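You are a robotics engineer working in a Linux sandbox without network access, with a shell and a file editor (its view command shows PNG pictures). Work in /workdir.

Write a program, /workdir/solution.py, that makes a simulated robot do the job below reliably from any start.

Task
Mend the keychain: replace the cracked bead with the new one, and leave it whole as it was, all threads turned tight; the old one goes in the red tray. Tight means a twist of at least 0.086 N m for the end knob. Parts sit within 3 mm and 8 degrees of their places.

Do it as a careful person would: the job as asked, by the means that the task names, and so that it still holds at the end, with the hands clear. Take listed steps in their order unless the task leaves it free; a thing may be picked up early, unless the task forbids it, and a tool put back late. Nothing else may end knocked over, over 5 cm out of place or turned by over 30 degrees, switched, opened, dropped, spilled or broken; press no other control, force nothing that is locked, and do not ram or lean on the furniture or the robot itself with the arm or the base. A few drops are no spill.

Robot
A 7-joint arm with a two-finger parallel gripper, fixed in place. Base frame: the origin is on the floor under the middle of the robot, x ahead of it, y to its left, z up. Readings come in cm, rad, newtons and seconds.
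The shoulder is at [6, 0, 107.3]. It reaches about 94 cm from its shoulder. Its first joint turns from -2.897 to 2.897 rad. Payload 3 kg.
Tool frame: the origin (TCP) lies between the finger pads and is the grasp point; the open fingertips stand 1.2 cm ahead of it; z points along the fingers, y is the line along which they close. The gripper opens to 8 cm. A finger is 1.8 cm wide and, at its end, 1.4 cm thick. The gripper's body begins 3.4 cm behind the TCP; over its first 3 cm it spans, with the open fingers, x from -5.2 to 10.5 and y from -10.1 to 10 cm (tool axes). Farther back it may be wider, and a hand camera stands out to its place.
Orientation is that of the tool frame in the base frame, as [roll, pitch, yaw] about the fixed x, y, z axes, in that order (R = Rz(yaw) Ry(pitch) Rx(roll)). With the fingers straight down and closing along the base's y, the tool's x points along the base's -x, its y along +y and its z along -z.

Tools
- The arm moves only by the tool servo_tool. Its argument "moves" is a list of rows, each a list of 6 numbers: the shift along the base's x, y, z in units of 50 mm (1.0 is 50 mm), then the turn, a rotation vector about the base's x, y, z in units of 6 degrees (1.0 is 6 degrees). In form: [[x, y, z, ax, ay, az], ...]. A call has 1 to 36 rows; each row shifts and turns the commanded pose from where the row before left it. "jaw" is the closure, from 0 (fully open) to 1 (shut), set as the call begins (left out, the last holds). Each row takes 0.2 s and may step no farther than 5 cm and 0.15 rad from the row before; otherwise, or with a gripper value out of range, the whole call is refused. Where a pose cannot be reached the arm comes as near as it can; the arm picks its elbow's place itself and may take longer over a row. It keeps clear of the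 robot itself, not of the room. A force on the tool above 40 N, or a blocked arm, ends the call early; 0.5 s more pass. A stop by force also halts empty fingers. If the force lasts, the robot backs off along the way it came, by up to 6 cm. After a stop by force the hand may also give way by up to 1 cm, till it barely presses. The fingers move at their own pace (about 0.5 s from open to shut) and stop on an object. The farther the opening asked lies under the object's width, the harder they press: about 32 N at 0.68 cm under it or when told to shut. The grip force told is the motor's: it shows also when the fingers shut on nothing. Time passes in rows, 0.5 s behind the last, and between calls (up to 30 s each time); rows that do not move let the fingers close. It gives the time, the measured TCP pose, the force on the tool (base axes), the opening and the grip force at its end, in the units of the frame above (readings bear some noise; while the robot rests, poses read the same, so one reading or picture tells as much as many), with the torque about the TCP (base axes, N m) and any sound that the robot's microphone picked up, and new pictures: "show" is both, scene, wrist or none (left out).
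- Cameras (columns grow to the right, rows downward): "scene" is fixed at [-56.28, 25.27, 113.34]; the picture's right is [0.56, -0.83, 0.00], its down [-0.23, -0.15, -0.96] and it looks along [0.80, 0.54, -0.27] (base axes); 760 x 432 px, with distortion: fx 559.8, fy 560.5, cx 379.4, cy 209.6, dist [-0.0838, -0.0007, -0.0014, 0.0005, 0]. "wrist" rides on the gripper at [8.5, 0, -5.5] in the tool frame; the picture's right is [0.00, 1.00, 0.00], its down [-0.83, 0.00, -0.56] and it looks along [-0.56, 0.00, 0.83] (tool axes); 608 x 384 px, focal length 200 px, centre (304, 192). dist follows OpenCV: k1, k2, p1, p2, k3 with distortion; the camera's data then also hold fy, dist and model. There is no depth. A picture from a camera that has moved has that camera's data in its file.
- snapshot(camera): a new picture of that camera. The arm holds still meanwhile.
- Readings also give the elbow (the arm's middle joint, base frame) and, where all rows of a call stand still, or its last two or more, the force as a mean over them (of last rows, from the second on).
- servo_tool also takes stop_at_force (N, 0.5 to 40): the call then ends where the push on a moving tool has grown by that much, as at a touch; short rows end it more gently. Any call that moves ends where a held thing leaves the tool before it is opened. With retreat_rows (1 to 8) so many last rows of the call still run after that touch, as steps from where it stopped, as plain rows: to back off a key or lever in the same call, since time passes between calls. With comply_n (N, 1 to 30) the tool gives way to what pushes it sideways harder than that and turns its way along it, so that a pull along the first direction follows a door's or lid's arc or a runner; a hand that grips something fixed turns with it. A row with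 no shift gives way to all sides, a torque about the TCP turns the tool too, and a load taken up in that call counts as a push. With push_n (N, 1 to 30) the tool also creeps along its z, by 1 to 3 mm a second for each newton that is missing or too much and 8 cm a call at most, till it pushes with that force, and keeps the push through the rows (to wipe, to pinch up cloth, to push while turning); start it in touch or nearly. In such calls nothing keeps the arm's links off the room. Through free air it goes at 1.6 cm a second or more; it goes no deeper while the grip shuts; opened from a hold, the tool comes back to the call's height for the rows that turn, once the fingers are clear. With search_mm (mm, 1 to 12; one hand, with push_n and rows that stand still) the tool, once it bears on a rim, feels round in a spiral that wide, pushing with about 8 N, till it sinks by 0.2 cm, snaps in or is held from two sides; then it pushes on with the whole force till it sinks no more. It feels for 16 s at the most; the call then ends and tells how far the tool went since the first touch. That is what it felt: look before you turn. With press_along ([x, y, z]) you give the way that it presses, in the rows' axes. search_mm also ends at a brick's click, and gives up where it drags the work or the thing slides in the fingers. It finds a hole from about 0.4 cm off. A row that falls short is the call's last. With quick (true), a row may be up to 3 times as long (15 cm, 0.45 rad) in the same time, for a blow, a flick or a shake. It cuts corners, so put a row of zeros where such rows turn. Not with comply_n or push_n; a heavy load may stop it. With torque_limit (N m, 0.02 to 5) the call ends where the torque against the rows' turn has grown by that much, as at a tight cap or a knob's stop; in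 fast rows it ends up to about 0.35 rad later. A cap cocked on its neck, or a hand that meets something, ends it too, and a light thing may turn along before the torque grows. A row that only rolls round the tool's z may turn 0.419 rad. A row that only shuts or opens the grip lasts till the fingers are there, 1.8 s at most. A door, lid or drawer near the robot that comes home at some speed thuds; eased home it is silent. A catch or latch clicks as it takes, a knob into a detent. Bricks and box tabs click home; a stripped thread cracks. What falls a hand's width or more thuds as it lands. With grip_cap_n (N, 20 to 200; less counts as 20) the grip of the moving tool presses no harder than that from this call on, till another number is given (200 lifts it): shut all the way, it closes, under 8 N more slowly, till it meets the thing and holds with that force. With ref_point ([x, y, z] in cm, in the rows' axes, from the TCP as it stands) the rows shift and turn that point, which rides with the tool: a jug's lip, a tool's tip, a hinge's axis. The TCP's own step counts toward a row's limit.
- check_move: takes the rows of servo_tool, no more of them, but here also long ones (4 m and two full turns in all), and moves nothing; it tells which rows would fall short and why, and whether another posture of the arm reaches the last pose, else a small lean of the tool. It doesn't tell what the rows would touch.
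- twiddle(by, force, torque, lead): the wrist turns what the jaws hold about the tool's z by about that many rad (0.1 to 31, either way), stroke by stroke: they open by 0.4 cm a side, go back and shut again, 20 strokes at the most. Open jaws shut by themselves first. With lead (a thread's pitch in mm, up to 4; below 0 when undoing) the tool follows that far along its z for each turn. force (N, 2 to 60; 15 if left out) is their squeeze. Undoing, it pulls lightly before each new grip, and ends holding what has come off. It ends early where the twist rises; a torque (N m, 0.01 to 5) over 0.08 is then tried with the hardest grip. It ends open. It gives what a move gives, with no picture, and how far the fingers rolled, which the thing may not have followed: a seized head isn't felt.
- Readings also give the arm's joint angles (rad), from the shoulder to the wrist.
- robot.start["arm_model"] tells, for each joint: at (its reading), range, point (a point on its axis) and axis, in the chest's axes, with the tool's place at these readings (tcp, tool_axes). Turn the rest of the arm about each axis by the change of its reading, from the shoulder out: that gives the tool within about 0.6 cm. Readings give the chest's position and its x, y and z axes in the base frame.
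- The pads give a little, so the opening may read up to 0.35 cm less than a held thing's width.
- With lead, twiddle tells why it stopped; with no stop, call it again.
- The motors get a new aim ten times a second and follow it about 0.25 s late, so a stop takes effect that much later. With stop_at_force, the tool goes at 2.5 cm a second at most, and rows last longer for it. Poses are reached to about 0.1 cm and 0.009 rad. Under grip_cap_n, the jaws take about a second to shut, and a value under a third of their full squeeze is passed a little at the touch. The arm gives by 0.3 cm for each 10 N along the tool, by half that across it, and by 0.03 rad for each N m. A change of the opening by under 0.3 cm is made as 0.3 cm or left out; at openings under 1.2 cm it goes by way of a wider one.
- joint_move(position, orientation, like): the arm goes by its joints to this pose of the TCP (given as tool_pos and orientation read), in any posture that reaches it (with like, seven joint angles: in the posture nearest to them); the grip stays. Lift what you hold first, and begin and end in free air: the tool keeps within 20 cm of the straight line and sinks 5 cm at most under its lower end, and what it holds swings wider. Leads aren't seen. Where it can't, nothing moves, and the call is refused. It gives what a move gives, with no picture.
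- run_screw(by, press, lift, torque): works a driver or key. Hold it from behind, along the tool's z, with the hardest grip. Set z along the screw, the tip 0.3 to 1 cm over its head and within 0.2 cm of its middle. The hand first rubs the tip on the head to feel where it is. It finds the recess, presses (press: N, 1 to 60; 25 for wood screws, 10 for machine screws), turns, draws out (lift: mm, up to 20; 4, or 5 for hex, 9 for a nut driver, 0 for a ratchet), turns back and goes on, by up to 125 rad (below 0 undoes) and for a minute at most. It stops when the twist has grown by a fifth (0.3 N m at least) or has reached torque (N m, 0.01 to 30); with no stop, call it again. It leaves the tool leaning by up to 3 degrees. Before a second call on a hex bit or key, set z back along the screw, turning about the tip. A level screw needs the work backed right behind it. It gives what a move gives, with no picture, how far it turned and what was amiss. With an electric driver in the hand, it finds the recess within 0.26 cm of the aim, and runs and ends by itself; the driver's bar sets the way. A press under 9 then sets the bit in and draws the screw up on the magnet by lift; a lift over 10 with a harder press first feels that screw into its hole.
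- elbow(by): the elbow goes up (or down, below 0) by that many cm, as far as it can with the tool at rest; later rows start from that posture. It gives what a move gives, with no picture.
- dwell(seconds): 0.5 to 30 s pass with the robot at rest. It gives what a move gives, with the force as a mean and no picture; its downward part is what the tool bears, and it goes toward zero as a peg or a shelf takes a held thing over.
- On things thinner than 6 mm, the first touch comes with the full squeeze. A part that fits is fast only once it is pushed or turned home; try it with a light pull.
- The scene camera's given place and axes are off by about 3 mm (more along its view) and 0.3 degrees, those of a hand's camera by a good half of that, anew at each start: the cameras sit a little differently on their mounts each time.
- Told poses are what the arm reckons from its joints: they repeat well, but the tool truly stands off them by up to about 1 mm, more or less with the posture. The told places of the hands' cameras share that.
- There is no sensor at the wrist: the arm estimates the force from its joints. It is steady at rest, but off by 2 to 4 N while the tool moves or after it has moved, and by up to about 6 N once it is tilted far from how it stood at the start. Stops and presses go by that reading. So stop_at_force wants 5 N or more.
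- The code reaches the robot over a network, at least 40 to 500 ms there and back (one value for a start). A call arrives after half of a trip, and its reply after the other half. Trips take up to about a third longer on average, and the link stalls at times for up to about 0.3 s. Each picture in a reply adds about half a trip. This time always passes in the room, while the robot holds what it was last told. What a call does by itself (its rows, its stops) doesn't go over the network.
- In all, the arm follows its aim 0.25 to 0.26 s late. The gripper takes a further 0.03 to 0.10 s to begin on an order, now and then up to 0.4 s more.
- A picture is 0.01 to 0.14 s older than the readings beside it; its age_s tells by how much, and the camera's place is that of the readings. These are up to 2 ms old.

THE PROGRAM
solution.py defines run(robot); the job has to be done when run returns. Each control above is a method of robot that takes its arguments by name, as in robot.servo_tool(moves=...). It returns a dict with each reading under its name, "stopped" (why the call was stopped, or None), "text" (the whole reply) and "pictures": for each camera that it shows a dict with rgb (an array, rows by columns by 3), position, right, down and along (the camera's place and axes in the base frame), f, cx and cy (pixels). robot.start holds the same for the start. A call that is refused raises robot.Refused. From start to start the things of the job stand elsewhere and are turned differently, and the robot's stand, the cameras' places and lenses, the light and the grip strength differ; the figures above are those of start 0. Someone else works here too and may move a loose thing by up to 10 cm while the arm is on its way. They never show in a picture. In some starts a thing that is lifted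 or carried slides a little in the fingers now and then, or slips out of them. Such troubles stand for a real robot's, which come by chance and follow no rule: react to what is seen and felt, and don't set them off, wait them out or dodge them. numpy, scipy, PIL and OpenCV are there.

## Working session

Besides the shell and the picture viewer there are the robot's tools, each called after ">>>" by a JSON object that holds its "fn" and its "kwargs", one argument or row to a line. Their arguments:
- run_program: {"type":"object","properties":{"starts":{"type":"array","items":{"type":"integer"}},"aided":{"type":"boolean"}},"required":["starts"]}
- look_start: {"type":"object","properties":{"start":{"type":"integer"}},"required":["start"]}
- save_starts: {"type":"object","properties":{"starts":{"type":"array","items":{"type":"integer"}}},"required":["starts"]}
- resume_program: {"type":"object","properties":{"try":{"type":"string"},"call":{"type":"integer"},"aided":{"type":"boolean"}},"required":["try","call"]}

Start 0 reads:
time: 0.0
tool_pos: [11.35, 42.43, 105.59]
orientation: [3.141, 0.0, 3.142]
contact_force: [0.0, 0.0, -0.1]
ft_torque: [0.01, 0.0, 0.0]
finger_gap: 8.0
grip_force: 0.1
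joint angles: [1.309, -0.347, 0.131, 2.478, 0.052, 1.009, 1.403]
elbow: [4.19, -2.7, 139.78]
chest position: [-0.0, 0.0, 107.3]
chest axes: [[1.0, -0.0002, 0.0], [0.0002, 1.0, 0.0], [0.0, 0.0, 1.0]]
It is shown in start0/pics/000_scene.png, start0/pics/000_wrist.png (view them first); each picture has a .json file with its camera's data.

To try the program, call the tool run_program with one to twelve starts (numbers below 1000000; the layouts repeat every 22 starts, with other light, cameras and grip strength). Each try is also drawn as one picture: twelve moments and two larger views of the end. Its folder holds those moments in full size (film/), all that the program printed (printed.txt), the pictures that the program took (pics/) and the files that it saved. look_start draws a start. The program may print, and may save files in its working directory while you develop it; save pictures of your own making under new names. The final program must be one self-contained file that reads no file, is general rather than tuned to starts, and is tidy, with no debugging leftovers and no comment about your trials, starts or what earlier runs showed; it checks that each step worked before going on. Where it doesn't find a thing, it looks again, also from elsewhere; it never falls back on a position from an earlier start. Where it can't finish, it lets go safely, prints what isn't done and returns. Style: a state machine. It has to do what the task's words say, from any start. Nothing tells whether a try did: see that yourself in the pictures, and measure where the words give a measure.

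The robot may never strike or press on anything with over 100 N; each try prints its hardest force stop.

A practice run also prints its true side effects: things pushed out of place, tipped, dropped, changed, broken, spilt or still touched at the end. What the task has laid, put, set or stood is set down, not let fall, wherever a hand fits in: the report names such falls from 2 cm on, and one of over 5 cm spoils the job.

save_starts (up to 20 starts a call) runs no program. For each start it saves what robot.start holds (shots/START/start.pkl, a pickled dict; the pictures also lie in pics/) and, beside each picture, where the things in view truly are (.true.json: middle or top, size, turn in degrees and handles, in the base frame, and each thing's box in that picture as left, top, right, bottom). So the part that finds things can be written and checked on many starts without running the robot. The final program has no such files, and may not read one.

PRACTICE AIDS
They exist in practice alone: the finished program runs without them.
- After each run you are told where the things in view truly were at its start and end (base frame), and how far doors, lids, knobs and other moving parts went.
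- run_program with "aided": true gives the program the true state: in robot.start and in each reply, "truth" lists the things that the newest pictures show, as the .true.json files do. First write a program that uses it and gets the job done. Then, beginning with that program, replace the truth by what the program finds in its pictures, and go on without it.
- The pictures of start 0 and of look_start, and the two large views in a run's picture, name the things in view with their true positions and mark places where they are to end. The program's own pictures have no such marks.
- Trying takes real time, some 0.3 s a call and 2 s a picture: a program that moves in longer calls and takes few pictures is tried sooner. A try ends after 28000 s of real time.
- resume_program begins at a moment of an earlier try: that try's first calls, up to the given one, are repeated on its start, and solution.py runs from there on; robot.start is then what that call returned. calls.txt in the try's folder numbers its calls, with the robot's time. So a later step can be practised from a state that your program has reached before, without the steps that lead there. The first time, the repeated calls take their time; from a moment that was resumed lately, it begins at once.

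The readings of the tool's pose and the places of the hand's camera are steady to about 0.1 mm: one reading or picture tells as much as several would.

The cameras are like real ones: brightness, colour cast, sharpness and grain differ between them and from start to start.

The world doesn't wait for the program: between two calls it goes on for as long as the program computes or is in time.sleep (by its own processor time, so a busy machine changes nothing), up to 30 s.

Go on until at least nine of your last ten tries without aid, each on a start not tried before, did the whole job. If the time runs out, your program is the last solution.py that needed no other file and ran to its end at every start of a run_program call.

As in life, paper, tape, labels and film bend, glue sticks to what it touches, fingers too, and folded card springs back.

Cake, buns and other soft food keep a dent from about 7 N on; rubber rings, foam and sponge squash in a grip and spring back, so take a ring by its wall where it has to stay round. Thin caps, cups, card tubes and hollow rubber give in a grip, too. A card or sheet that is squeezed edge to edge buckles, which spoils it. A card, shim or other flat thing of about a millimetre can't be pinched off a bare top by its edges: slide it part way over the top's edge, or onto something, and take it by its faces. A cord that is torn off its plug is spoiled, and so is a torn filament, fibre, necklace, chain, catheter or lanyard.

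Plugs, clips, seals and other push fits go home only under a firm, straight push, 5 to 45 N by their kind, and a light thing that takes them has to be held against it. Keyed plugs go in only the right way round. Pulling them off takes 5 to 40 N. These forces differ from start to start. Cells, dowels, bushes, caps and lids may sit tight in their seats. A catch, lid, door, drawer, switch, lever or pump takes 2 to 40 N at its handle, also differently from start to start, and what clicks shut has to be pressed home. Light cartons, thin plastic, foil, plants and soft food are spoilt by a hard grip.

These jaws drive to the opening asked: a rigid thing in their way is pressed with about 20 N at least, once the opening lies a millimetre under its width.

```bash
cd /workdir && ls -laR . | head -50 && cat start0/pics/*.json
```

```text
.:
total 16
drwxr-xr-x  4 agent agent 4096 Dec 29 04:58 .
drwxr-xr-x 22 root  root  4096 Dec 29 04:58 ..
drwxr-xr-x  2 agent agent 4096 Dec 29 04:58 pics
drwxr-xr-x  3 agent agent 4096 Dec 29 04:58 start0

./pics:
total 8
drwxr-xr-x 2 agent agent 4096 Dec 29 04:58 .
drwxr-xr-x 4 agent agent 4096 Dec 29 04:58 ..

./start0:
total 12
drwxr-xr-x 3 agent agent 4096 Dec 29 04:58 .
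drwxr-xr-x 4 agent agent 4096 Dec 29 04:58 ..
drwxr-xr-x 2 agent agent 4096 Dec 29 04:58 pics

./start0/pics:
total 740
drwxr-xr-x 2 agent agent   4096 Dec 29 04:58 .
drwxr-xr-x 3 agent agent   4096 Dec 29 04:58 ..
-rw-r--r-- 1 agent agent    274 Jan  1  1970 000_scene.json
-rw-r--r-- 1 agent agent 465749 Jan  1  1970 000_scene.png
-rw-r--r-- 1 agent agent    194 Jan  1  1970 000_wrist.json
-rw-r--r-- 1 agent agent 271741 Jan  1  1970 000_wrist.png
{"position": [-56.28, 25.27, 113.34], "right": [0.5612, -0.8277, 0.0], "down": [-0.2257, -0.153, -0.9621], "along": [0.7963, 0.54, -0.2727], "f": 559.8, "cx": 379.4, "cy": 209.6, "fy": 560.5, "dist": [-0.0838, -0.0007, -0.0014, 0.0005, 0], "model": "radial", "age_s": 0.026}{"position": [2.86, 42.35, 111.11], "right": [0.0018, 1.0, -0.0003], "down": [0.8275, -0.0014, 0.5615], "along": [0.5615, -0.0012, -0.8275], "f": 199.8, "cx": 304.0, "cy": 192.0, "age_s": 0.026}
```

View /workdir/start0/pics/000_scene.png

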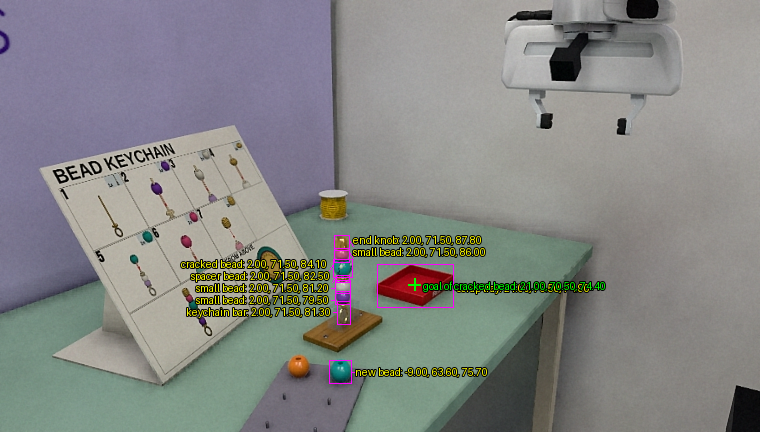

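View /workdir/start0/pics/000_wrist.png

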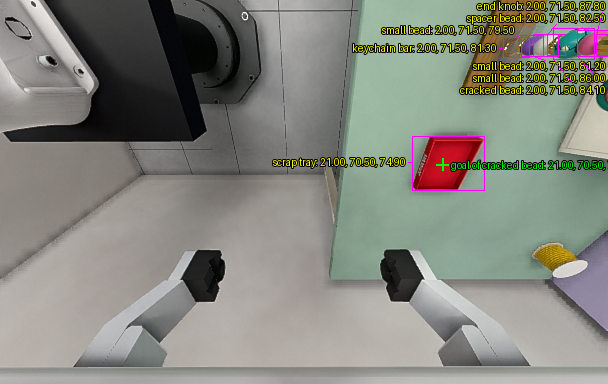

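>>> {"fn": "save_starts", "kwargs": {
  "starts": [0,1,2,3,4,5,6,7,8,9,10,11,12,13,14,15,16,17,18,19]
}}

```text
shots/0: start.pkl, pics/000_scene.true.json, pics/000_wrist.true.json
shots/1: start.pkl, pics/000_scene.true.json, pics/000_wrist.true.json
shots/2: start.pkl, pics/000_scene.true.json, pics/000_wrist.true.json
shots/3: start.pkl, pics/000_scene.true.json, pics/000_wrist.true.json
shots/4: start.pkl, pics/000_scene.true.json, pics/000_wrist.true.json
shots/5: start.pkl, pics/000_scene.true.json, pics/000_wrist.true.json
shots/6: start.pkl, pics/000_scene.true.json, pics/000_wrist.true.json
shots/7: start.pkl, pics/000_scene.true.json, pics/000_wrist.true.json
shots/8: start.pkl, pics/000_scene.true.json, pics/000_wrist.true.json
shots/9: start.pkl, pics/000_scene.true.json, pics/000_wrist.true.json
shots/10: start.pkl, pics/000_scene.true.json, pics/000_wrist.true.json
shots/11: start.pkl, pics/000_scene.true.json, pics/000_wrist.true.json
shots/12: start.pkl, pics/000_scene.true.json, pics/000_wrist.true.json
shots/13: start.pkl, pics/000_scene.true.json, pics/000_wrist.true.json
shots/14: start.pkl, pics/000_scene.true.json, pics/000_wrist.true.json
shots/15: start.pkl, pics/000_scene.true.json, pics/000_wrist.true.json
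shots/16: start.pkl, pics/000_scene.true.json, pics/000_wrist.true.json
shots/17: start.pkl, pics/000_scene.true.json, pics/000_wrist.true.json
shots/18: start.pkl, pics/000_scene.true.json, pics/000_wrist.true.json
shots/19: start.pkl, pics/000_scene.true.json, pics/000_wrist.true.json
```

>>> {"fn": "save_starts", "kwargs": {
  "starts": [20,21,22,23,24,25,26,27,28,29,30,31,32,33,34,35,36,37,38,39]
}}

```text
shots/20: start.pkl, pics/000_scene.true.json, pics/000_wrist.true.json
shots/21: start.pkl, pics/000_scene.true.json, pics/000_wrist.true.json
shots/22: start.pkl, pics/000_scene.true.json, pics/000_wrist.true.json
shots/23: start.pkl, pics/000_scene.true.json, pics/000_wrist.true.json
shots/24: start.pkl, pics/000_scene.true.json, pics/000_wrist.true.json
shots/25: start.pkl, pics/000_scene.true.json, pics/000_wrist.true.json
shots/26: start.pkl, pics/000_scene.true.json, pics/000_wrist.true.json
shots/27: start.pkl, pics/000_scene.true.json, pics/000_wrist.true.json
shots/28: start.pkl, pics/000_scene.true.json, pics/000_wrist.true.json
shots/29: start.pkl, pics/000_scene.true.json, pics/000_wrist.true.json
shots/30: start.pkl, pics/000_scene.true.json, pics/000_wrist.true.json
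shots/31: start.pkl, pics/000_scene.true.json, pics/000_wrist.true.json
shots/32: start.pkl, pics/000_scene.true.json, pics/000_wrist.true.json
shots/33: start.pkl, pics/000_scene.true.json, pics/000_wrist.true.json
shots/34: start.pkl, pics/000_scene.true.json, pics/000_wrist.true.json
shots/35: start.pkl, pics/000_scene.true.json, pics/000_wrist.true.json
shots/36: start.pkl, pics/000_scene.true.json, pics/000_wrist.true.json
shots/37: start.pkl, pics/000_scene.true.json, pics/000_wrist.true.json
shots/38: start.pkl, pics/000_scene.true.json, pics/000_wrist.true.json
shots/39: start.pkl, pics/000_scene.true.json, pics/000_wrist.true.json
```

```bash
cd /workdir && cat shots/0/pics/000_scene.true.json; echo; cat shots/0/pics/000_wrist.true.json; echo; python3 -c "
import pickle
d=pickle.load(open('shots/0/start.pkl','rb'))
for k,v in d.items():
    if k=='pictures':
        for c,p in v.items():
            print(c,{kk:(vv if kk!='rgb' else vv.shape) for kk,vv in p.items()})
    else: print(k,':',v)
"; nproc; python3 -c "import cv2,scipy,numpy,sys; print(cv2.__version__,scipy.__version__,numpy.__version__,sys.version)"; pip list 2>/dev/null
```

```text
{"time_s": 0.0, "things": [{"name": "small bead", "centre": [2.0, 71.5, 79.5], "size": [2.0, 1.9, 1.7], "yaw": 0.0, "tilt": 0, "foot_top_z": [78.7, 80.4], "box": [335, 291, 350, 304]}, {"name": "small bead", "centre": [2.0, 71.5, 81.2], "size": [2.0, 1.9, 1.7], "yaw": 0.0, "tilt": 0, "foot_top_z": [80.4, 82.1], "box": [335, 280, 350, 293]}, {"name": "spacer bead", "centre": [2.0, 71.5, 82.5], "size": [1.8, 1.7, 0.9], "yaw": 0.0, "tilt": 0, "foot_top_z": [82.1, 83.0], "box": [336, 275, 349, 282]}, {"name": "new bead", "centre": [-9.0, 63.6, 75.7], "size": [2.5, 2.4, 2.2], "yaw": 23.0, "tilt": 0, "foot_top_z": [74.6, 76.8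], "box": [329, 360, 351, 383]}, {"name": "small bead", "centre": [2.0, 71.5, 86.0], "size": [2.0, 1.9, 1.7], "yaw": 0.0, "tilt": 0, "foot_top_z": [85.2, 86.9], "box": [334, 248, 349, 262]}, {"name": "end knob", "centre": [2.0, 71.5, 87.8], "size": [2.0, 1.9, 1.8], "yaw": 0.0, "tilt": 0, "foot_top_z": [86.9, 88.7], "box": [334, 235, 349, 250]}, {"name": "cracked bead", "centre": [2.0, 71.5, 84.1], "size": [2.5, 2.4, 2.2], "yaw": 0.0, "tilt": 0, "foot_top_z": [83.0, 85.2], "box": [333, 259, 352, 277]}, {"name": "red tray", "top": [21.0, 70.5, 74.4], "size": [10.2, 8.2], "yaw": 0.0}, {"name": "keychain bar", "centre": [2.0, 71.5, 81.3], "size": [2.3, 1.8, 12.3], "yaw": 0.0, "tilt": 0, "foot_top_z": [75.2, 87.5], "box": [337, 301, 350, 324]}, {"name": "scrap tray", "centre": [21.0, 70.5, 74.9], "size": [11.0, 9.0, 1.8], "yaw": 0.0, "tilt": 0, "foot_top_z": [74.0, 75.8], "box": [377, 264, 453, 307]}]}
{"time_s": 0.0, "things": [{"name": "small bead", "centre": [2.0, 71.5, 79.5], "size": [2.0, 1.9, 1.7], "yaw": 0.0, "tilt": 0, "foot_top_z": [78.7, 80.4], "box": [521, 35, 543, 56]}, {"name": "small bead", "centre": [2.0, 71.5, 81.2], "size": [2.0, 1.9, 1.7], "yaw": 0.0, "tilt": 0, "foot_top_z": [80.4, 82.1], "box": [533, 34, 558, 56]}, {"name": "spacer bead", "centre": [2.0, 71.5, 82.5], "size": [1.8, 1.7, 0.9], "yaw": 0.0, "tilt": 0, "foot_top_z": [82.1, 83.0], "box": [547, 34, 565, 55]}, {"name": "new bead", "centre": [-9.0, 63.6, 75.7], "size": [2.5, 2.4, 2.2], "yaw": 23.0, "tilt": 0, "foot_top_z": [74.6, 76.8]}, {"name": "small bead", "centre": [2.0, 71.5, 86.0], "size": [2.0, 1.9, 1.7], "yaw": 0.0, "tilt": 0, "foot_top_z": [85.2, 86.9], "box": [577, 30, 608, 56]}, {"name": "end knob", "centre": [2.0, 71.5, 87.8], "size": [2.0, 1.9, 1.8], "yaw": 0.0, "tilt": 0, "foot_top_z":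 [86.9, 88.7], "box": [596, 34, 608, 55]}, {"name": "cracked bead", "centre": [2.0, 71.5, 84.1], "size": [2.5, 2.4, 2.2], "yaw": 0.0, "tilt": 0, "foot_top_z": [83.0, 85.2], "box": [553, 28, 594, 59]}, {"name": "red tray", "top": [21.0, 70.5, 74.4], "size": [10.2, 8.2], "yaw": 0.0}, {"name": "keychain bar", "centre": [2.0, 71.5, 81.3], "size": [2.3, 1.8, 12.3], "yaw": 0.0, "tilt": 0, "foot_top_z": [75.2, 87.5], "box": [503, 37, 529, 57]}, {"name": "scrap tray", "centre": [21.0, 70.5, 74.9], "size": [11.0, 9.0, 1.8], "yaw": 0.0, "tilt": 0, "foot_top_z": [74.0, 75.8], "box": [412, 136, 484, 190]}]}
stopped : None
text : time: 0.0
tool_pos: [11.35, 42.43, 105.59]
orientation: [3.141, 0.0, 3.142]
contact_force: [0.0, 0.0, -0.1]
ft_torque: [0.01, 0.0, 0.0]
finger_gap: 8.0
grip_force: 0.1
joint angles: [1.309, -0.347, 0.131, 2.478, 0.052, 1.009, 1.403]
elbow: [4.19, -2.7, 139.78]
chest position: [-0.0, 0.0, 107.3]
chest axes: [[1.0, -0.0002, 0.0], [0.0002, 1.0, 0.0], [0.0, 0.0, 1.0]]
time : 0.0
tool_pos : [11.35, 42.43, 105.59]
orientation : [3.141, 0.0, 3.142]
contact_force : [0.0, 0.0, -0.1]
ft_torque : [0.01, 0.0, 0.0]
finger_gap : 8.0
grip_force : 0.1
joint angles : [1.309, -0.347, 0.131, 2.478, 0.052, 1.009, 1.403]
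elbow : [4.19, -2.7, 139.78]
chest position : [-0.0, 0.0, 107.3]
chest axes : [[1.0, -0.0002, 0.0], [0.0002, 1.0, 0.0], [0.0, 0.0, 1.0]]
scene {'position': array([-56.28,  25.27, 113.34]), 'right': array([ 0.5612, -0.8277,  0.    ]), 'down': array([-0.2257, -0.153 , -0.9621]), 'along': array([ 0.7963,  0.54  , -0.2727]), 'f': 559.8, 'cx': 379.4, 'cy': 209.6, 'fy': 560.5, 'dist': array([-0.0838, -0.0007, -0.0014,  0.0005,  0.    ]), 'model': 'radial', 'age_s': 0.026, 'rgb': (432, 760, 3)}
wrist {'position': array([  2.86,  42.35, 111.11]), 'right': array([ 1.8e-03,  1.0e+00, -3.0e-04]), 'down': array([ 0.8275, -0.0014,  0.5615]), 'along': array([ 0.5615, -0.0012, -0.8275]), 'f': 199.8, 'cx': 304.0, 'cy': 192.0, 'age_s': 0.026, 'rgb': (384, 608, 3)}
arm_model : {'at': [1.309, -0.34767, 0.1302, 2.47889, 0.05236, 1.00828, 1.40412], 'range': [[-2.86234, 2.86234], [-1.72788, 1.72788], [-2.86234, 2.86234], [0.10472, 3.03687], [-2.86234, 2.86234], [-0.57596, 3.12414], [-3.64774, 2.07694]], 'point': [[6.0, 0.0, 0.0], [6.0, 0.0, 0.0], [3.21, -10.4, 29.71], [4.17, -2.69, 32.5], [9.88, 33.74, 18.99], [9.88, 33.74, 18.99], [11.35, 42.42, 8.29]], 'axis': [[0.0, 0.0, 1.0], [-0.9659, 0.2589, 0.0], [-0.0882, -0.329, 0.9402], [-0.9893, 0.1387, -0.0442], [0.1408, 0.8341, -0.5333], [-0.986, 0.1665, 0.0001], [-0.0001, 0.0, -1.0]], 'slides': [False, False, False, False, False, False, False], 'tcp': [11.35, 42.42, -1.71], 'tool_axes': [[-1.0, 0.0006, 0.0001], [0.0006, 1.0, 0.0], [-0.0001, 0.0, -1.0]]}
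2
4.12.0 1.16.1 2.3.5 3.13.15 (main, Aug  5 2026, 12:25:43) [GCC 15.3.0]
```

```bash
cd /workdir && mkdir -p my && python3 -c "
from PIL import Image
for g in range(2):
    W=Image.new('RGB',(760*3,432*4))
    for i in range(12):
        s=g*12+i
        W.paste(Image.open(f'shots/{s}/pics/000_scene.png'),((i%3)*760,(i//3)*432))
    W.save(f'my/scenes{g}.png')
"
python3 - <<'E'
import json
for s in range(22):
    t=json.load(open(f'/workdir/shots/{s}/pics/000_scene.true.json'))
    print(s, type(t), len(t))
E
```

```text
0 <class 'dict'> 2
1 <class 'dict'> 2
2 <class 'dict'> 2
3 <class 'dict'> 2
4 <class 'dict'> 2
5 <class 'dict'> 2
6 <class 'dict'> 2
7 <class 'dict'> 2
8 <class 'dict'> 2
9 <class 'dict'> 2
10 <class 'dict'> 2
11 <class 'dict'> 2
12 <class 'dict'> 2
13 <class 'dict'> 2
14 <class 'dict'> 2
15 <class 'dict'> 2
16 <class 'dict'> 2
17 <class 'dict'> 2
18 <class 'dict'> 2
19 <class 'dict'> 2
20 <class 'dict'> 2
21 <class 'dict'> 2
```

View /workdir/my/scenes0.png

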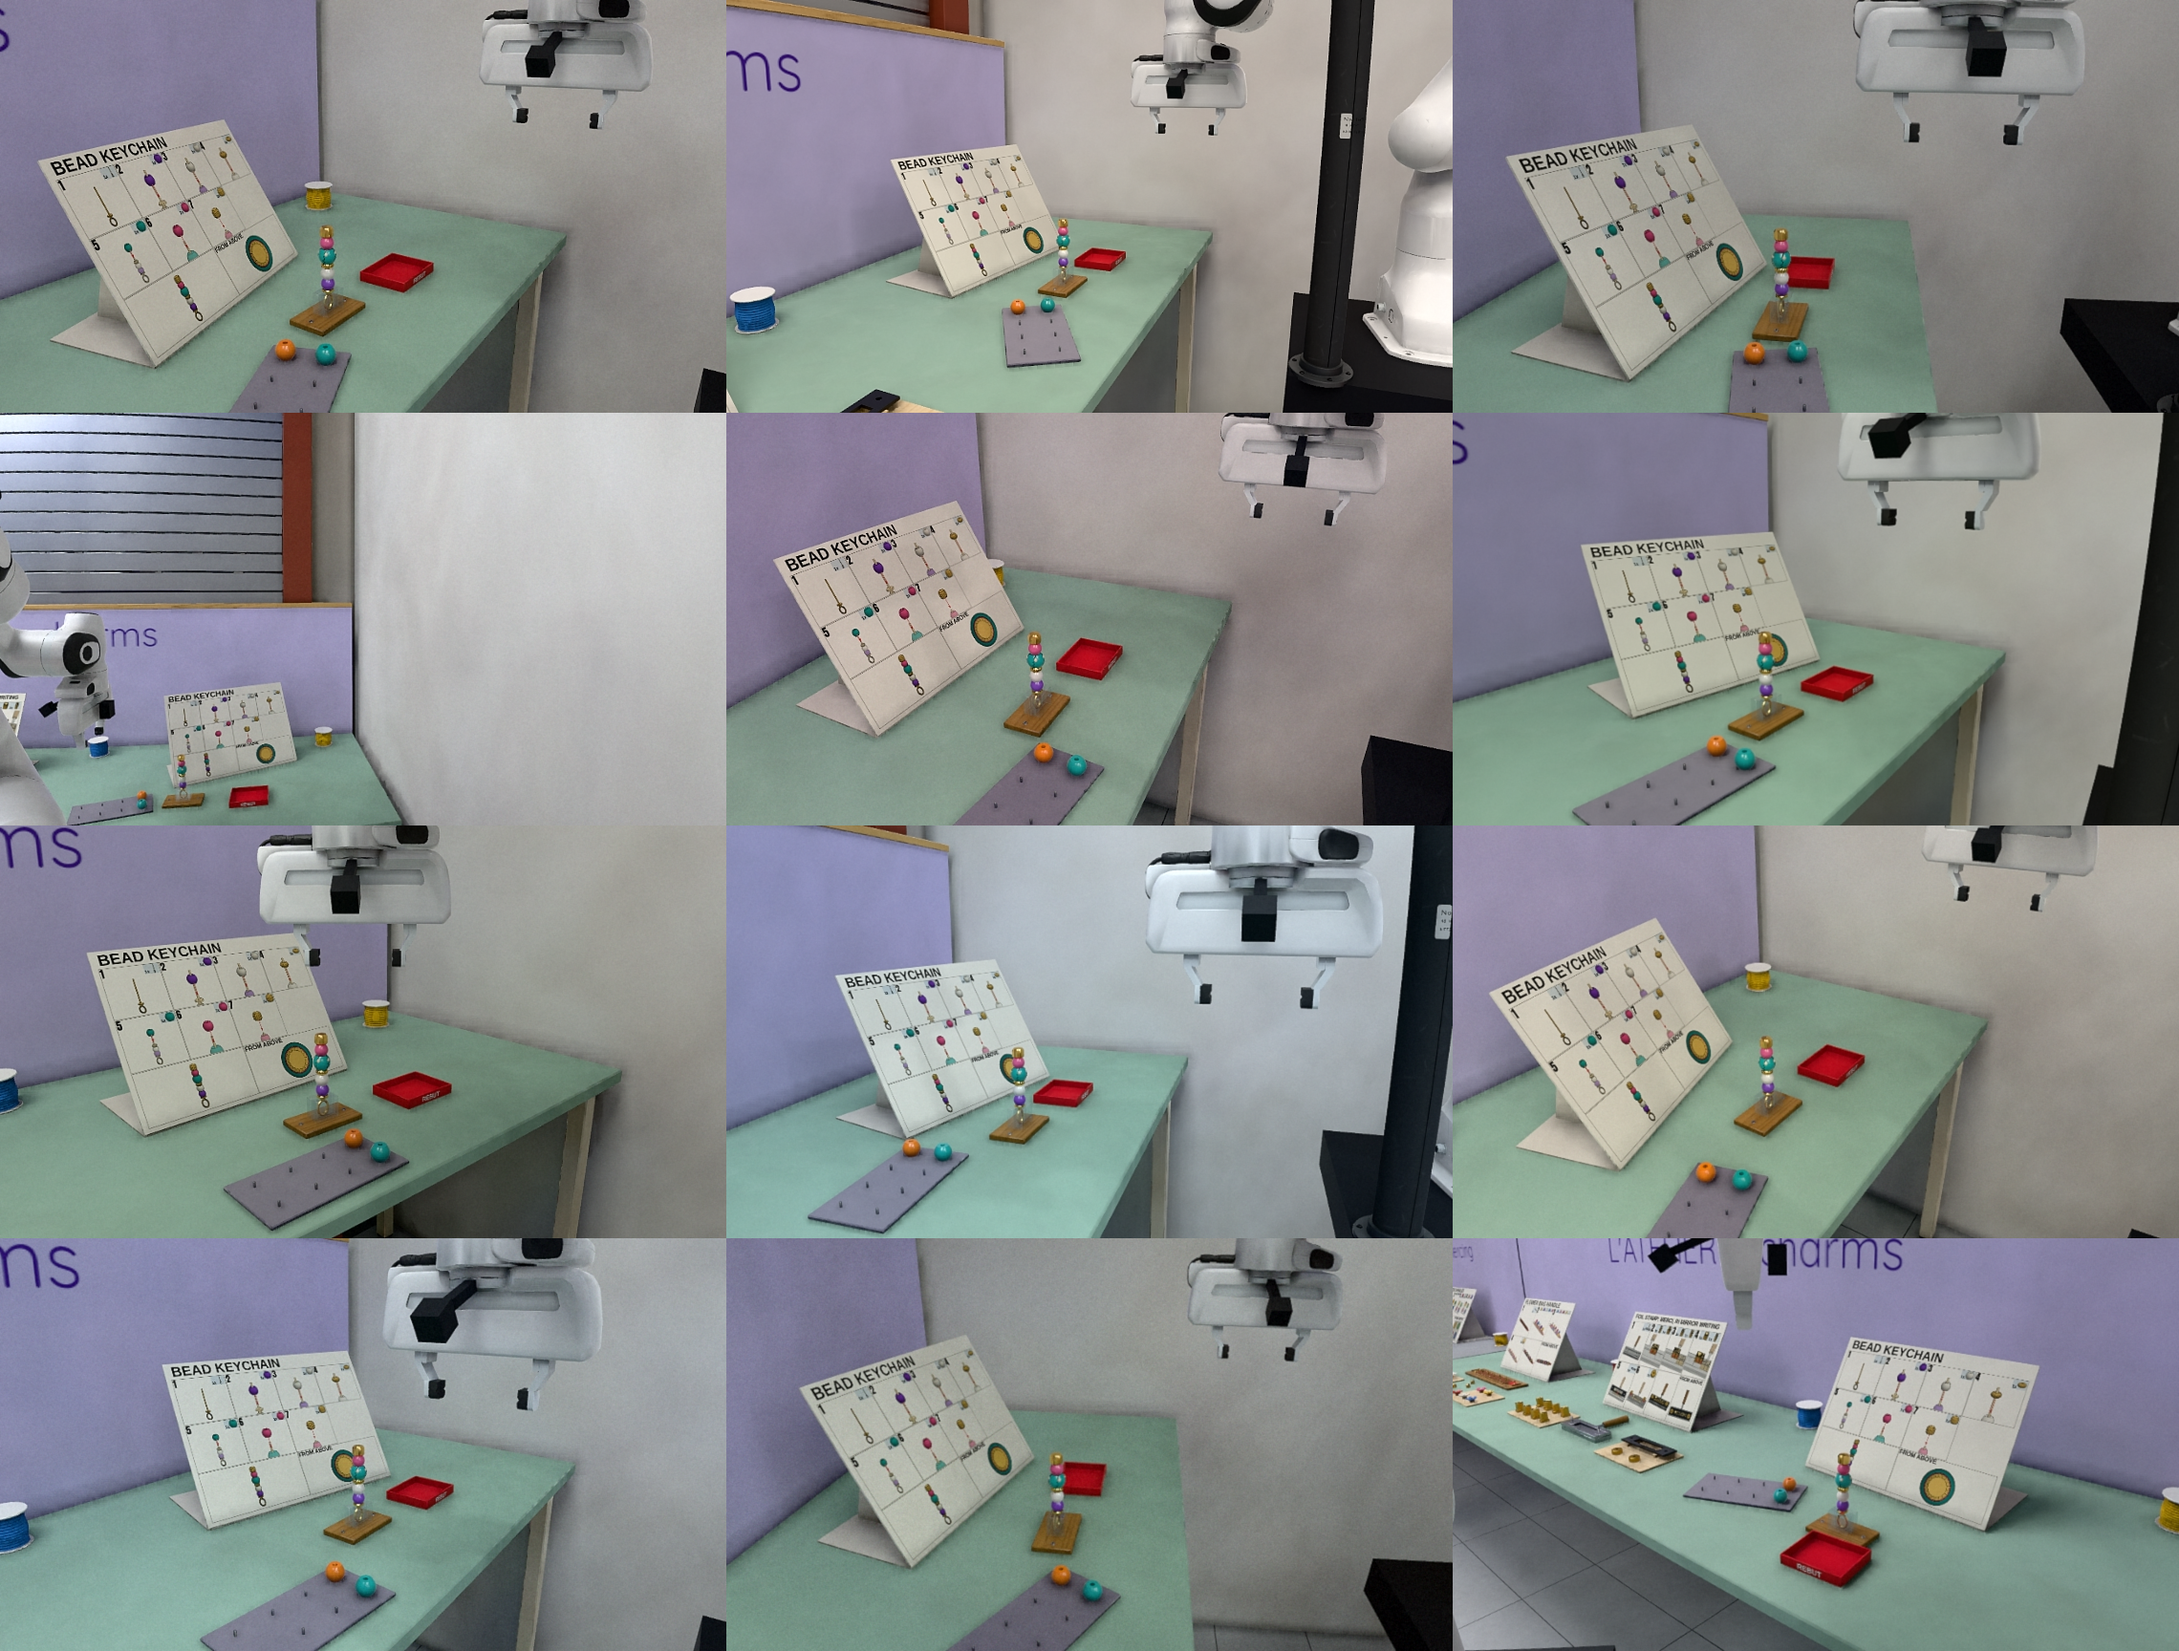

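View /workdir/my/scenes1.png

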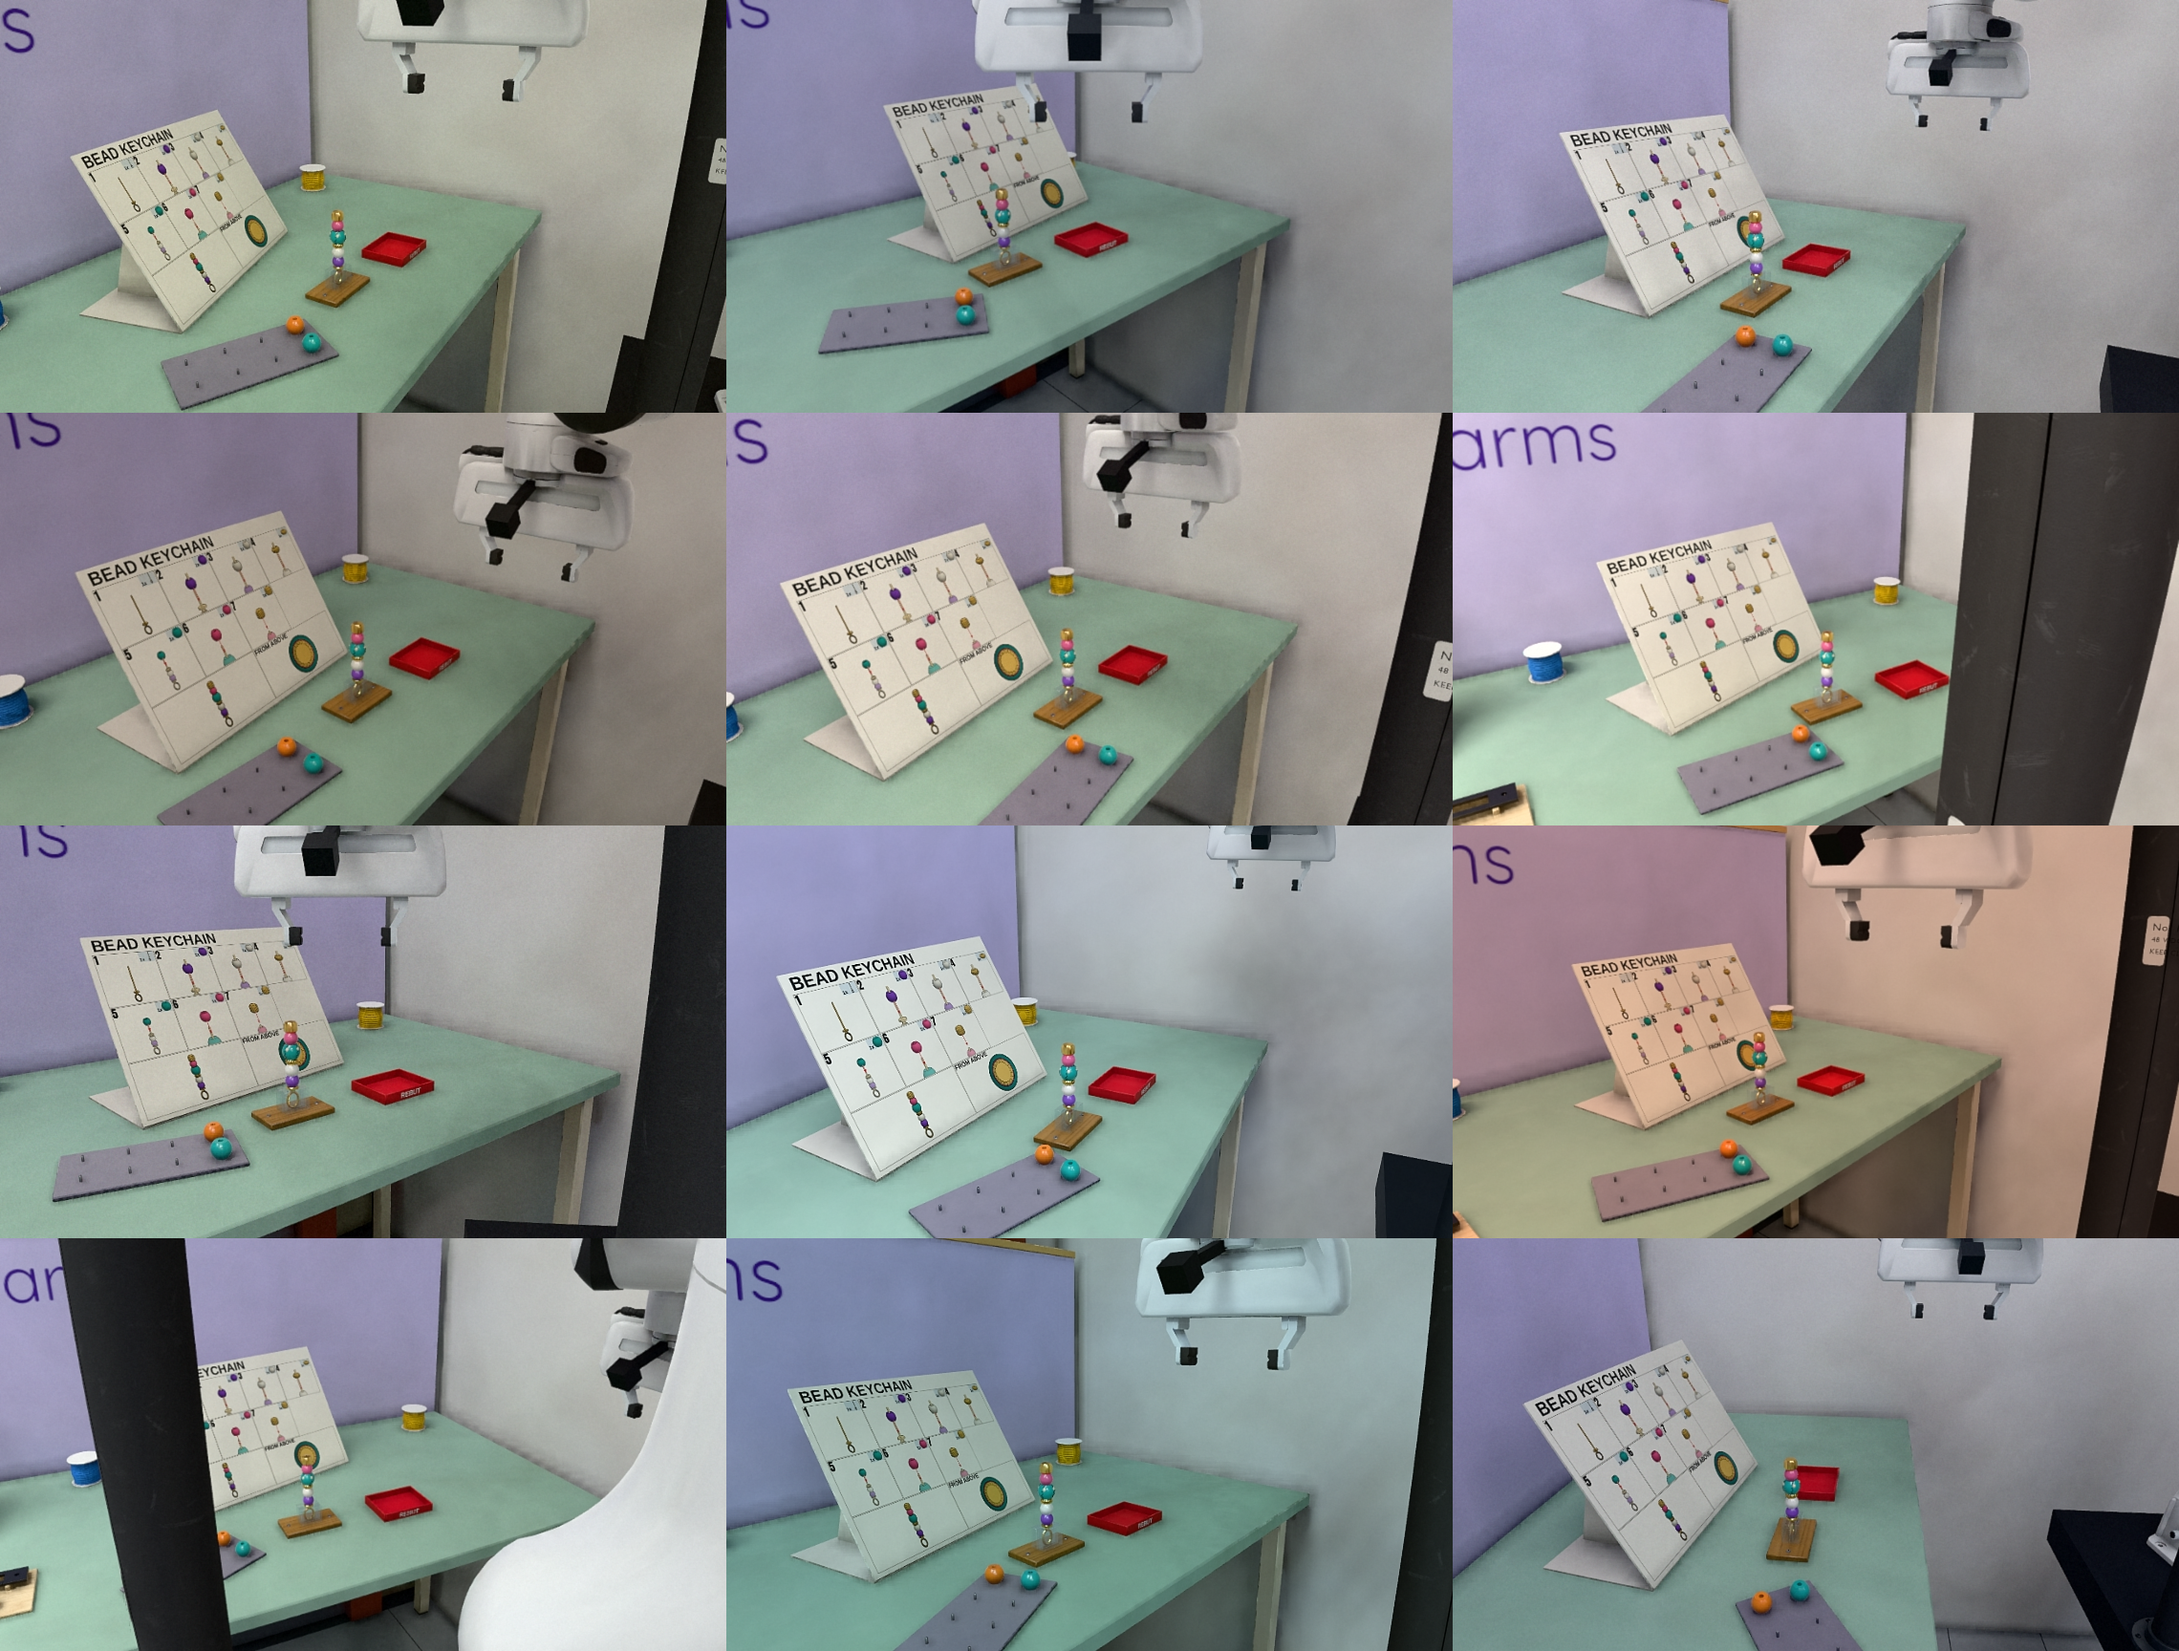

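```bash
cd /workdir && python3 - <<'E'
import json,pickle
for s in range(40):
    t=json.load(open(f'/workdir/shots/{s}/pics/000_scene.true.json'))['things']
    d=pickle.load(open(f'shots/{s}/start.pkl','rb'))
    bar=[x for x in t if x['name']=='keychain bar'][0]
    st=sorted([x for x in t if x['name'] in('small bead','spacer bead','end knob','cracked bead') or ('bead' in x['name'] and x['name']!='new bead')],key=lambda x:x['centre'][2])
    nb=[x for x in t if x['name']=='new bead'][0]
    tr=[x for x in t if x['name']=='scrap tray'][0]
    print(s,'bar',bar['centre'],bar['yaw'],bar['foot_top_z'],'new',nb['centre'],nb['size'],'tray',tr['centre'],tr['yaw'],'tool',d['tool_pos'],d['orientation'][2],d['chest position'][2])
    print('    ',' | '.join(f"{x['name'][:6]} {x['size'][0]}x{x['size'][2]} {x['centre'][2]}" for x in st), set(x['name'] for x in t)-{'small bead','spacer bead','end knob','cracked bead','new bead','keychain bar','scrap tray','red tray'})
E
```

```text
0 bar [2.0, 71.5, 81.3] 0.0 [75.2, 87.5] new [-9.0, 63.6, 75.7] [2.5, 2.4, 2.2] tray [21.0, 70.5, 74.9] 0.0 tool [11.35, 42.43, 105.59] 3.142 107.3
     small  2.0x1.7 79.5 | small  2.0x1.7 81.2 | spacer 1.8x0.9 82.5 | cracke 2.5x2.2 84.1 | small  2.0x1.7 86.0 | end kn 2.0x1.8 87.8 set()Traceback (most recent call last):
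  File "<stdin>", line 8, in <module>
IndexError: list index out of range
```

```bash
cd /workdir && python3 - <<'E'
import json,pickle
for s in range(40):
    t=json.load(open(f'/workdir/shots/{s}/pics/000_scene.true.json'))['things']
    t2=json.load(open(f'/workdir/shots/{s}/pics/000_wrist.true.json'))['things']
    t=t+[x for x in t2 if (x['name'],x.get('centre')) not in [(y['name'],y.get('centre')) for y in t]]
    d=pickle.load(open(f'shots/{s}/start.pkl','rb'))
    g=lambda n:([x for x in t if x['name']==n]+[{}])[0]
    bar=g('keychain bar');kn=g('end knob');nb=g('new bead');tr=g('scrap tray')
    print(s,'knob',kn.get('centre'),kn.get('yaw'),'new',nb.get('centre'),nb.get('yaw'),'tray',tr.get('centre'),tr.get('yaw'),'tool',d['tool_pos'],d['orientation'],d['chest position'][2], 'cam',d['pictures']['scene']['position'], d['pictures']['wrist']['f'], set(x['name'] for x in t)-{'small bead','spacer bead','end knob','cracked bead','new bead','keychain bar','scrap tray','red tray'} or '')
E
```

```text
0 knob [2.0, 71.5, 87.8] 0.0 new [-9.0, 63.6, 75.7] 23.0 tray [21.0, 70.5, 74.9] 0.0 tool [11.35, 42.43, 105.59] [3.141, 0.0, 3.142] 107.3 cam [-56.28  25.27 113.34] 199.8 
1 knob [2.0, 66.5, 87.8] 0.0 new [-11.9, 63.2, 75.7] 33.0 tray None None tool [0.39, 41.64, 107.56] [3.142, 0.0, 3.141] 107.3 cam [-94.01  21.87 112.69] 199.8 {'large bead', 'bead peg board'}
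2 knob [2.0, 66.5, 87.8] 0.0 new [-8.7, 62.5, 75.7] 13.0 tray None None tool [-17.24, 45.36, 104.7] [3.142, 0.0, 3.14] 107.3 cam [-67.9   52.87 109.8 ] 199.8 {'large bead', 'bead peg board'}
3 knob [12.0, 66.5, 87.8] 0.0 new [1.1, 63.6, 75.7] 16.0 tray None None tool [-3.32, 46.24, 102.17] [3.138, -0.002, -3.138] 107.29 cam [ 40.   -50.   134.81] 199.8 {'large bead', 'bead peg board'}
4 knob [2.0, 71.5, 87.8] 0.0 new [-8.7, 59.8, 75.7] -6.0 tray None None tool [12.59, 38.04, 107.84] [-3.14, 0.0, -3.141] 107.3 cam [-60.    35.66 123.62] 199.8 
5 knob [2.0, 66.5, 87.8] 0.0 new [-10.6, 59.6, 75.7] -4.0 tray None None tool [-4.41, 39.16, 106.44] [3.141, 0.0, -3.142] 107.3 cam [-52.68  19.04 108.56] 199.8 {'large bead', 'bead peg board'}
6 knob [48.4, 52.7, 87.8] -45.0 new [36.2, 43.2, 75.7] -43.0 tray [61.2, 38.5, 74.9] -45.0 tool [29.68, 45.7, 102.92] [-3.141, 0.0, -3.141] 107.3 cam [-28.11  40.49 110.51] 199.8 {'large bead', 'bead peg board'}
7 knob [2.0, 71.5, 87.8] 0.0 new [-13.2, 77.1, 75.7] 3.0 tray None None tool [-26.21, 34.24, 102.81] [3.141, 0.0, -3.142] 107.29 cam [-77.03  34.22 109.63] 199.8 
8 knob [12.0, 76.5, 87.8] 0.0 new [-4.1, 68.9, 75.7] 18.0 tray None None tool [21.21, 46.58, 112.49] [-3.142, 0.0, -3.141] 107.29 cam [-42.76  33.19 123.7 ] 199.8 
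9 knob [12.0, 71.5, 87.8] 0.0 new [-3.9, 58.4, 75.7] -4.0 tray None None tool [-5.05, 44.27, 102.47] [-3.141, 0.002, 3.141] 107.31 cam [-47.52  26.3  110.06] 199.8 {'large bead', 'bead peg board'}
10 knob [17.0, 71.5, 87.8] 0.0 new [1.8, 63.8, 75.7] -29.0 tray [36.0, 70.5, 74.9] 0.0 tool [19.52, 43.1, 104.99] [-3.142, 0.0, -3.141] 107.32 cam [-49.66  57.4  119.1 ] 199.8 {'large bead'}
11 knob [48.4, 45.6, 87.8] -45.0 new [38.7, 57.8, 75.7] -22.0 tray [44.6, 37.7, 74.9] -41.0 tool [33.88, 34.76, 112.1] [-3.141, 0.0, 3.142] 107.3 cam [ 35.35 -31.96 120.57] 199.8 
12 knob [7.0, 66.5, 87.8] 0.0 new [-10.6, 59.5, 75.7] -27.0 tray None None tool [-15.9, 37.85, 113.05] [3.141, 0.0, -3.142] 107.29 cam [-61.37  21.33 118.1 ] 199.8 
13 knob [52.0, 56.2, 87.8] -45.0 new [34.5, 58.7, 75.7] -73.0 tray None None tool [20.27, 41.2, 106.35] [3.141, 0.0, 3.141] 107.3 cam [-28.75  39.8  113.84] 199.8 {'large bead', 'bead peg board'}
14 knob [7.0, 71.5, 87.8] 0.0 new [-5.6, 59.2, 75.7] 4.0 tray [26.0, 70.5, 74.9] 0.0 tool [20.11, 45.53, 102.61] [3.141, 0.0, 3.136] 107.32 cam [-53.42  30.15 108.48] 199.8 {'large bead'}
15 knob [2.0, 71.5, 87.8] 0.0 new [-15.5, 64.9, 75.7] -3.0 tray [21.0, 70.5, 74.9] 0.0 tool [2.32, 45.34, 103.78] [-3.14, 0.0, -3.142] 107.31 cam [-56.65  23.2  123.51] 199.8 {'large bead'}
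16 knob [12.0, 66.5, 87.8] 0.0 new [3.4, 52.7, 75.7] 7.0 tray [31.0, 65.5, 74.9] 0.0 tool [9.14, 49.75, 108.1] [-3.14, 0.0, 3.141] 107.31 cam [-48.09  18.46 121.73] 199.8 {'large bead', 'bead peg board'}
17 knob [17.0, 76.5, 87.8] 0.0 new [7.3, 64.6, 75.7] -3.0 tray None None tool [31.2, 37.21, 112.08] [3.138, 0.002, -3.141] 107.3 cam [-28.91   9.25 121.9 ] 199.8 
18 knob [41.4, 45.6, 87.8] -45.0 new [25.7, 50.8, 75.7] -58.0 tray [54.1, 31.5, 74.9] -45.0 tool [19.76, 34.6, 102.34] [3.142, 0.0, 3.142] 107.3 cam [-31.82  26.44 105.08] 199.8 {'large bead', 'bead peg board'}
19 knob [2.0, 66.5, 87.8] 0.0 new [-10.0, 59.7, 75.7] -20.0 tray [21.0, 65.5, 74.9] 0.0 tool [29.19, 44.16, 111.5] [3.142, 0.0, -3.142] 107.3 cam [-63.88  30.3  115.1 ] 199.8 
20 knob [2.0, 76.5, 87.8] 0.0 new [-15.6, 62.3, 75.7] -21.0 tray None None tool [-19.76, 35.98, 109.07] [-3.142, 0.0, 3.141] 107.3 cam [-60.17  11.87 112.5 ] 199.8 
21 knob [12.0, 76.5, 87.8] 0.0 new [-2.3, 71.1, 75.7] 27.0 tray None None tool [42.5, 29.58, 105.94] [3.141, 0.0, -3.142] 107.29 cam [-17.32  -9.08 127.26] 199.8 
22 knob [2.0, 71.5, 87.8] 0.0 new [-9.0, 63.6, 75.7] 23.0 tray None None tool [-7.06, 37.26, 106.14] [-3.14, 0.0, 3.142] 107.3 cam [-53.39  14.49 108.12] 199.8 {'large bead', 'bead peg board'}
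23 knob [2.0, 66.5, 87.8] 0.0 new [-11.9, 63.2, 75.7] 33.0 tray None None tool [2.45, 44.61, 110.6] [-3.138, -0.005, -3.141] 107.3 cam [-63.46  54.23 119.18] 199.8 
24 knob [2.0, 66.5, 87.8] 0.0 new [-8.7, 62.5, 75.7] 13.0 tray None None tool [-20.89, 35.36, 104.59] [-3.141, -0.002, 3.141] 107.31 cam [ 46.92  -2.96 118.88] 199.8 {'large bead', 'bead peg board'}
25 knob [12.0, 66.5, 87.8] 0.0 new [1.1, 63.6, 75.7] 16.0 tray [31.0, 65.5, 74.9] 0.0 tool [20.53, 37.67, 107.14] [3.142, 0.0, -3.141] 107.3 cam [-19.25  -4.08 118.71] 199.8 
26 knob [2.0, 71.5, 87.8] 0.0 new [-8.7, 59.8, 75.7] -6.0 tray None None tool [-0.39, 37.51, 112.27] [-3.142, 0.0, 3.141] 107.3 cam [-68.66  57.13 114.38] 199.8 
27 knob [2.0, 66.5, 87.8] 0.0 new [-10.6, 59.6, 75.7] -4.0 tray None None tool [-18.26, 35.08, 109.85] [-3.141, 0.0, -3.141] 107.29 cam [-69.97  42.9  123.41] 199.8 
28 knob [48.4, 52.7, 87.8] -45.0 new [36.2, 43.2, 75.7] -43.0 tray None None tool [31.32, 30.76, 112.16] [3.141, 0.0, 3.141] 107.29 cam [-26.17  53.68 120.49] 199.8 {'large bead', 'bead peg board'}
29 knob [2.0, 71.5, 87.8] 0.0 new [-13.2, 77.1, 75.7] 3.0 tray None None tool [36.8, 31.65, 102.68] [3.14, 0.0, 3.138] 107.29 cam [-67.09  61.6  122.43] 199.8 
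30 knob [12.0, 76.5, 87.8] 0.0 new [-4.1, 68.9, 75.7] 18.0 tray None None tool [33.98, 34.77, 111.49] [3.142, 0.002, 3.141] 107.3 cam [-34.88   7.75 127.73] 199.8 
31 knob [12.0, 71.5, 87.8] 0.0 new [-3.9, 58.4, 75.7] -4.0 tray None None tool [-9.85, 47.49, 111.63] [3.142, 0.0, -3.141] 107.31 cam [ 53.17   4.35 122.9 ] 199.8 {'large bead', 'bead peg board'}
32 knob [17.0, 71.5, 87.8] 0.0 new [1.8, 63.8, 75.7] -29.0 tray None None tool [-9.74, 40.55, 104.46] [-3.14, -0.002, 3.14] 107.31 cam [ 67.34   9.42 124.65] 199.8 {'large bead', 'bead peg board'}
33 knob [48.4, 45.6, 87.8] -45.0 new [38.7, 57.8, 75.7] -22.0 tray None None tool [51.84, 2.62, 110.82] [3.141, 0.0, -3.142] 107.3 cam [-33.09  44.14 111.57] 199.8 
34 knob [7.0, 66.5, 87.8] 0.0 new [-10.6, 59.5, 75.7] -27.0 tray None None tool [-11.41, 39.54, 102.48] [3.142, 0.0, 3.141] 107.31 cam [-50.56  18.9  115.77] 199.8 {'large bead', 'bead peg board'}
35 knob [52.0, 56.2, 87.8] -45.0 new [34.5, 58.7, 75.7] -73.0 tray None None tool [37.81, 2.16, 109.09] [3.14, -0.002, 3.138] 107.3 cam [-33.47  24.71 128.86] 199.8 
36 knob [7.0, 71.5, 87.8] 0.0 new [-5.6, 59.2, 75.7] 4.0 tray None None tool [-23.16, 33.88, 104.46] [3.141, 0.0, 3.14] 107.28 cam [-64.19  12.47 111.1 ] 199.8 {'bead peg board'}
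37 knob [2.0, 71.5, 87.8] 0.0 new [-15.5, 64.9, 75.7] -3.0 tray None None tool [6.02, 40.83, 111.17] [-3.14, 0.002, -3.14] 107.3 cam [-67.64  39.19 121.99] 199.8 
38 knob [12.0, 66.5, 87.8] 0.0 new [3.3, 52.7, 75.7] 7.0 tray None None tool [7.16, 37.79, 110.49] [-3.141, 0.0, -3.142] 107.3 cam [-49.98  15.67 117.03] 199.8 {'large bead', 'bead peg board'}
39 knob [17.0, 76.5, 87.8] 0.0 new [7.4, 64.6, 75.7] -3.0 tray None None tool [-21.3, 49.73, 104.19] [3.141, 0.0, 3.142] 107.3 cam [-34.93   4.27 119.48] 199.8 {'clamp rest', 'clamp plate', 'thumb nut', 'bead peg board'}
```

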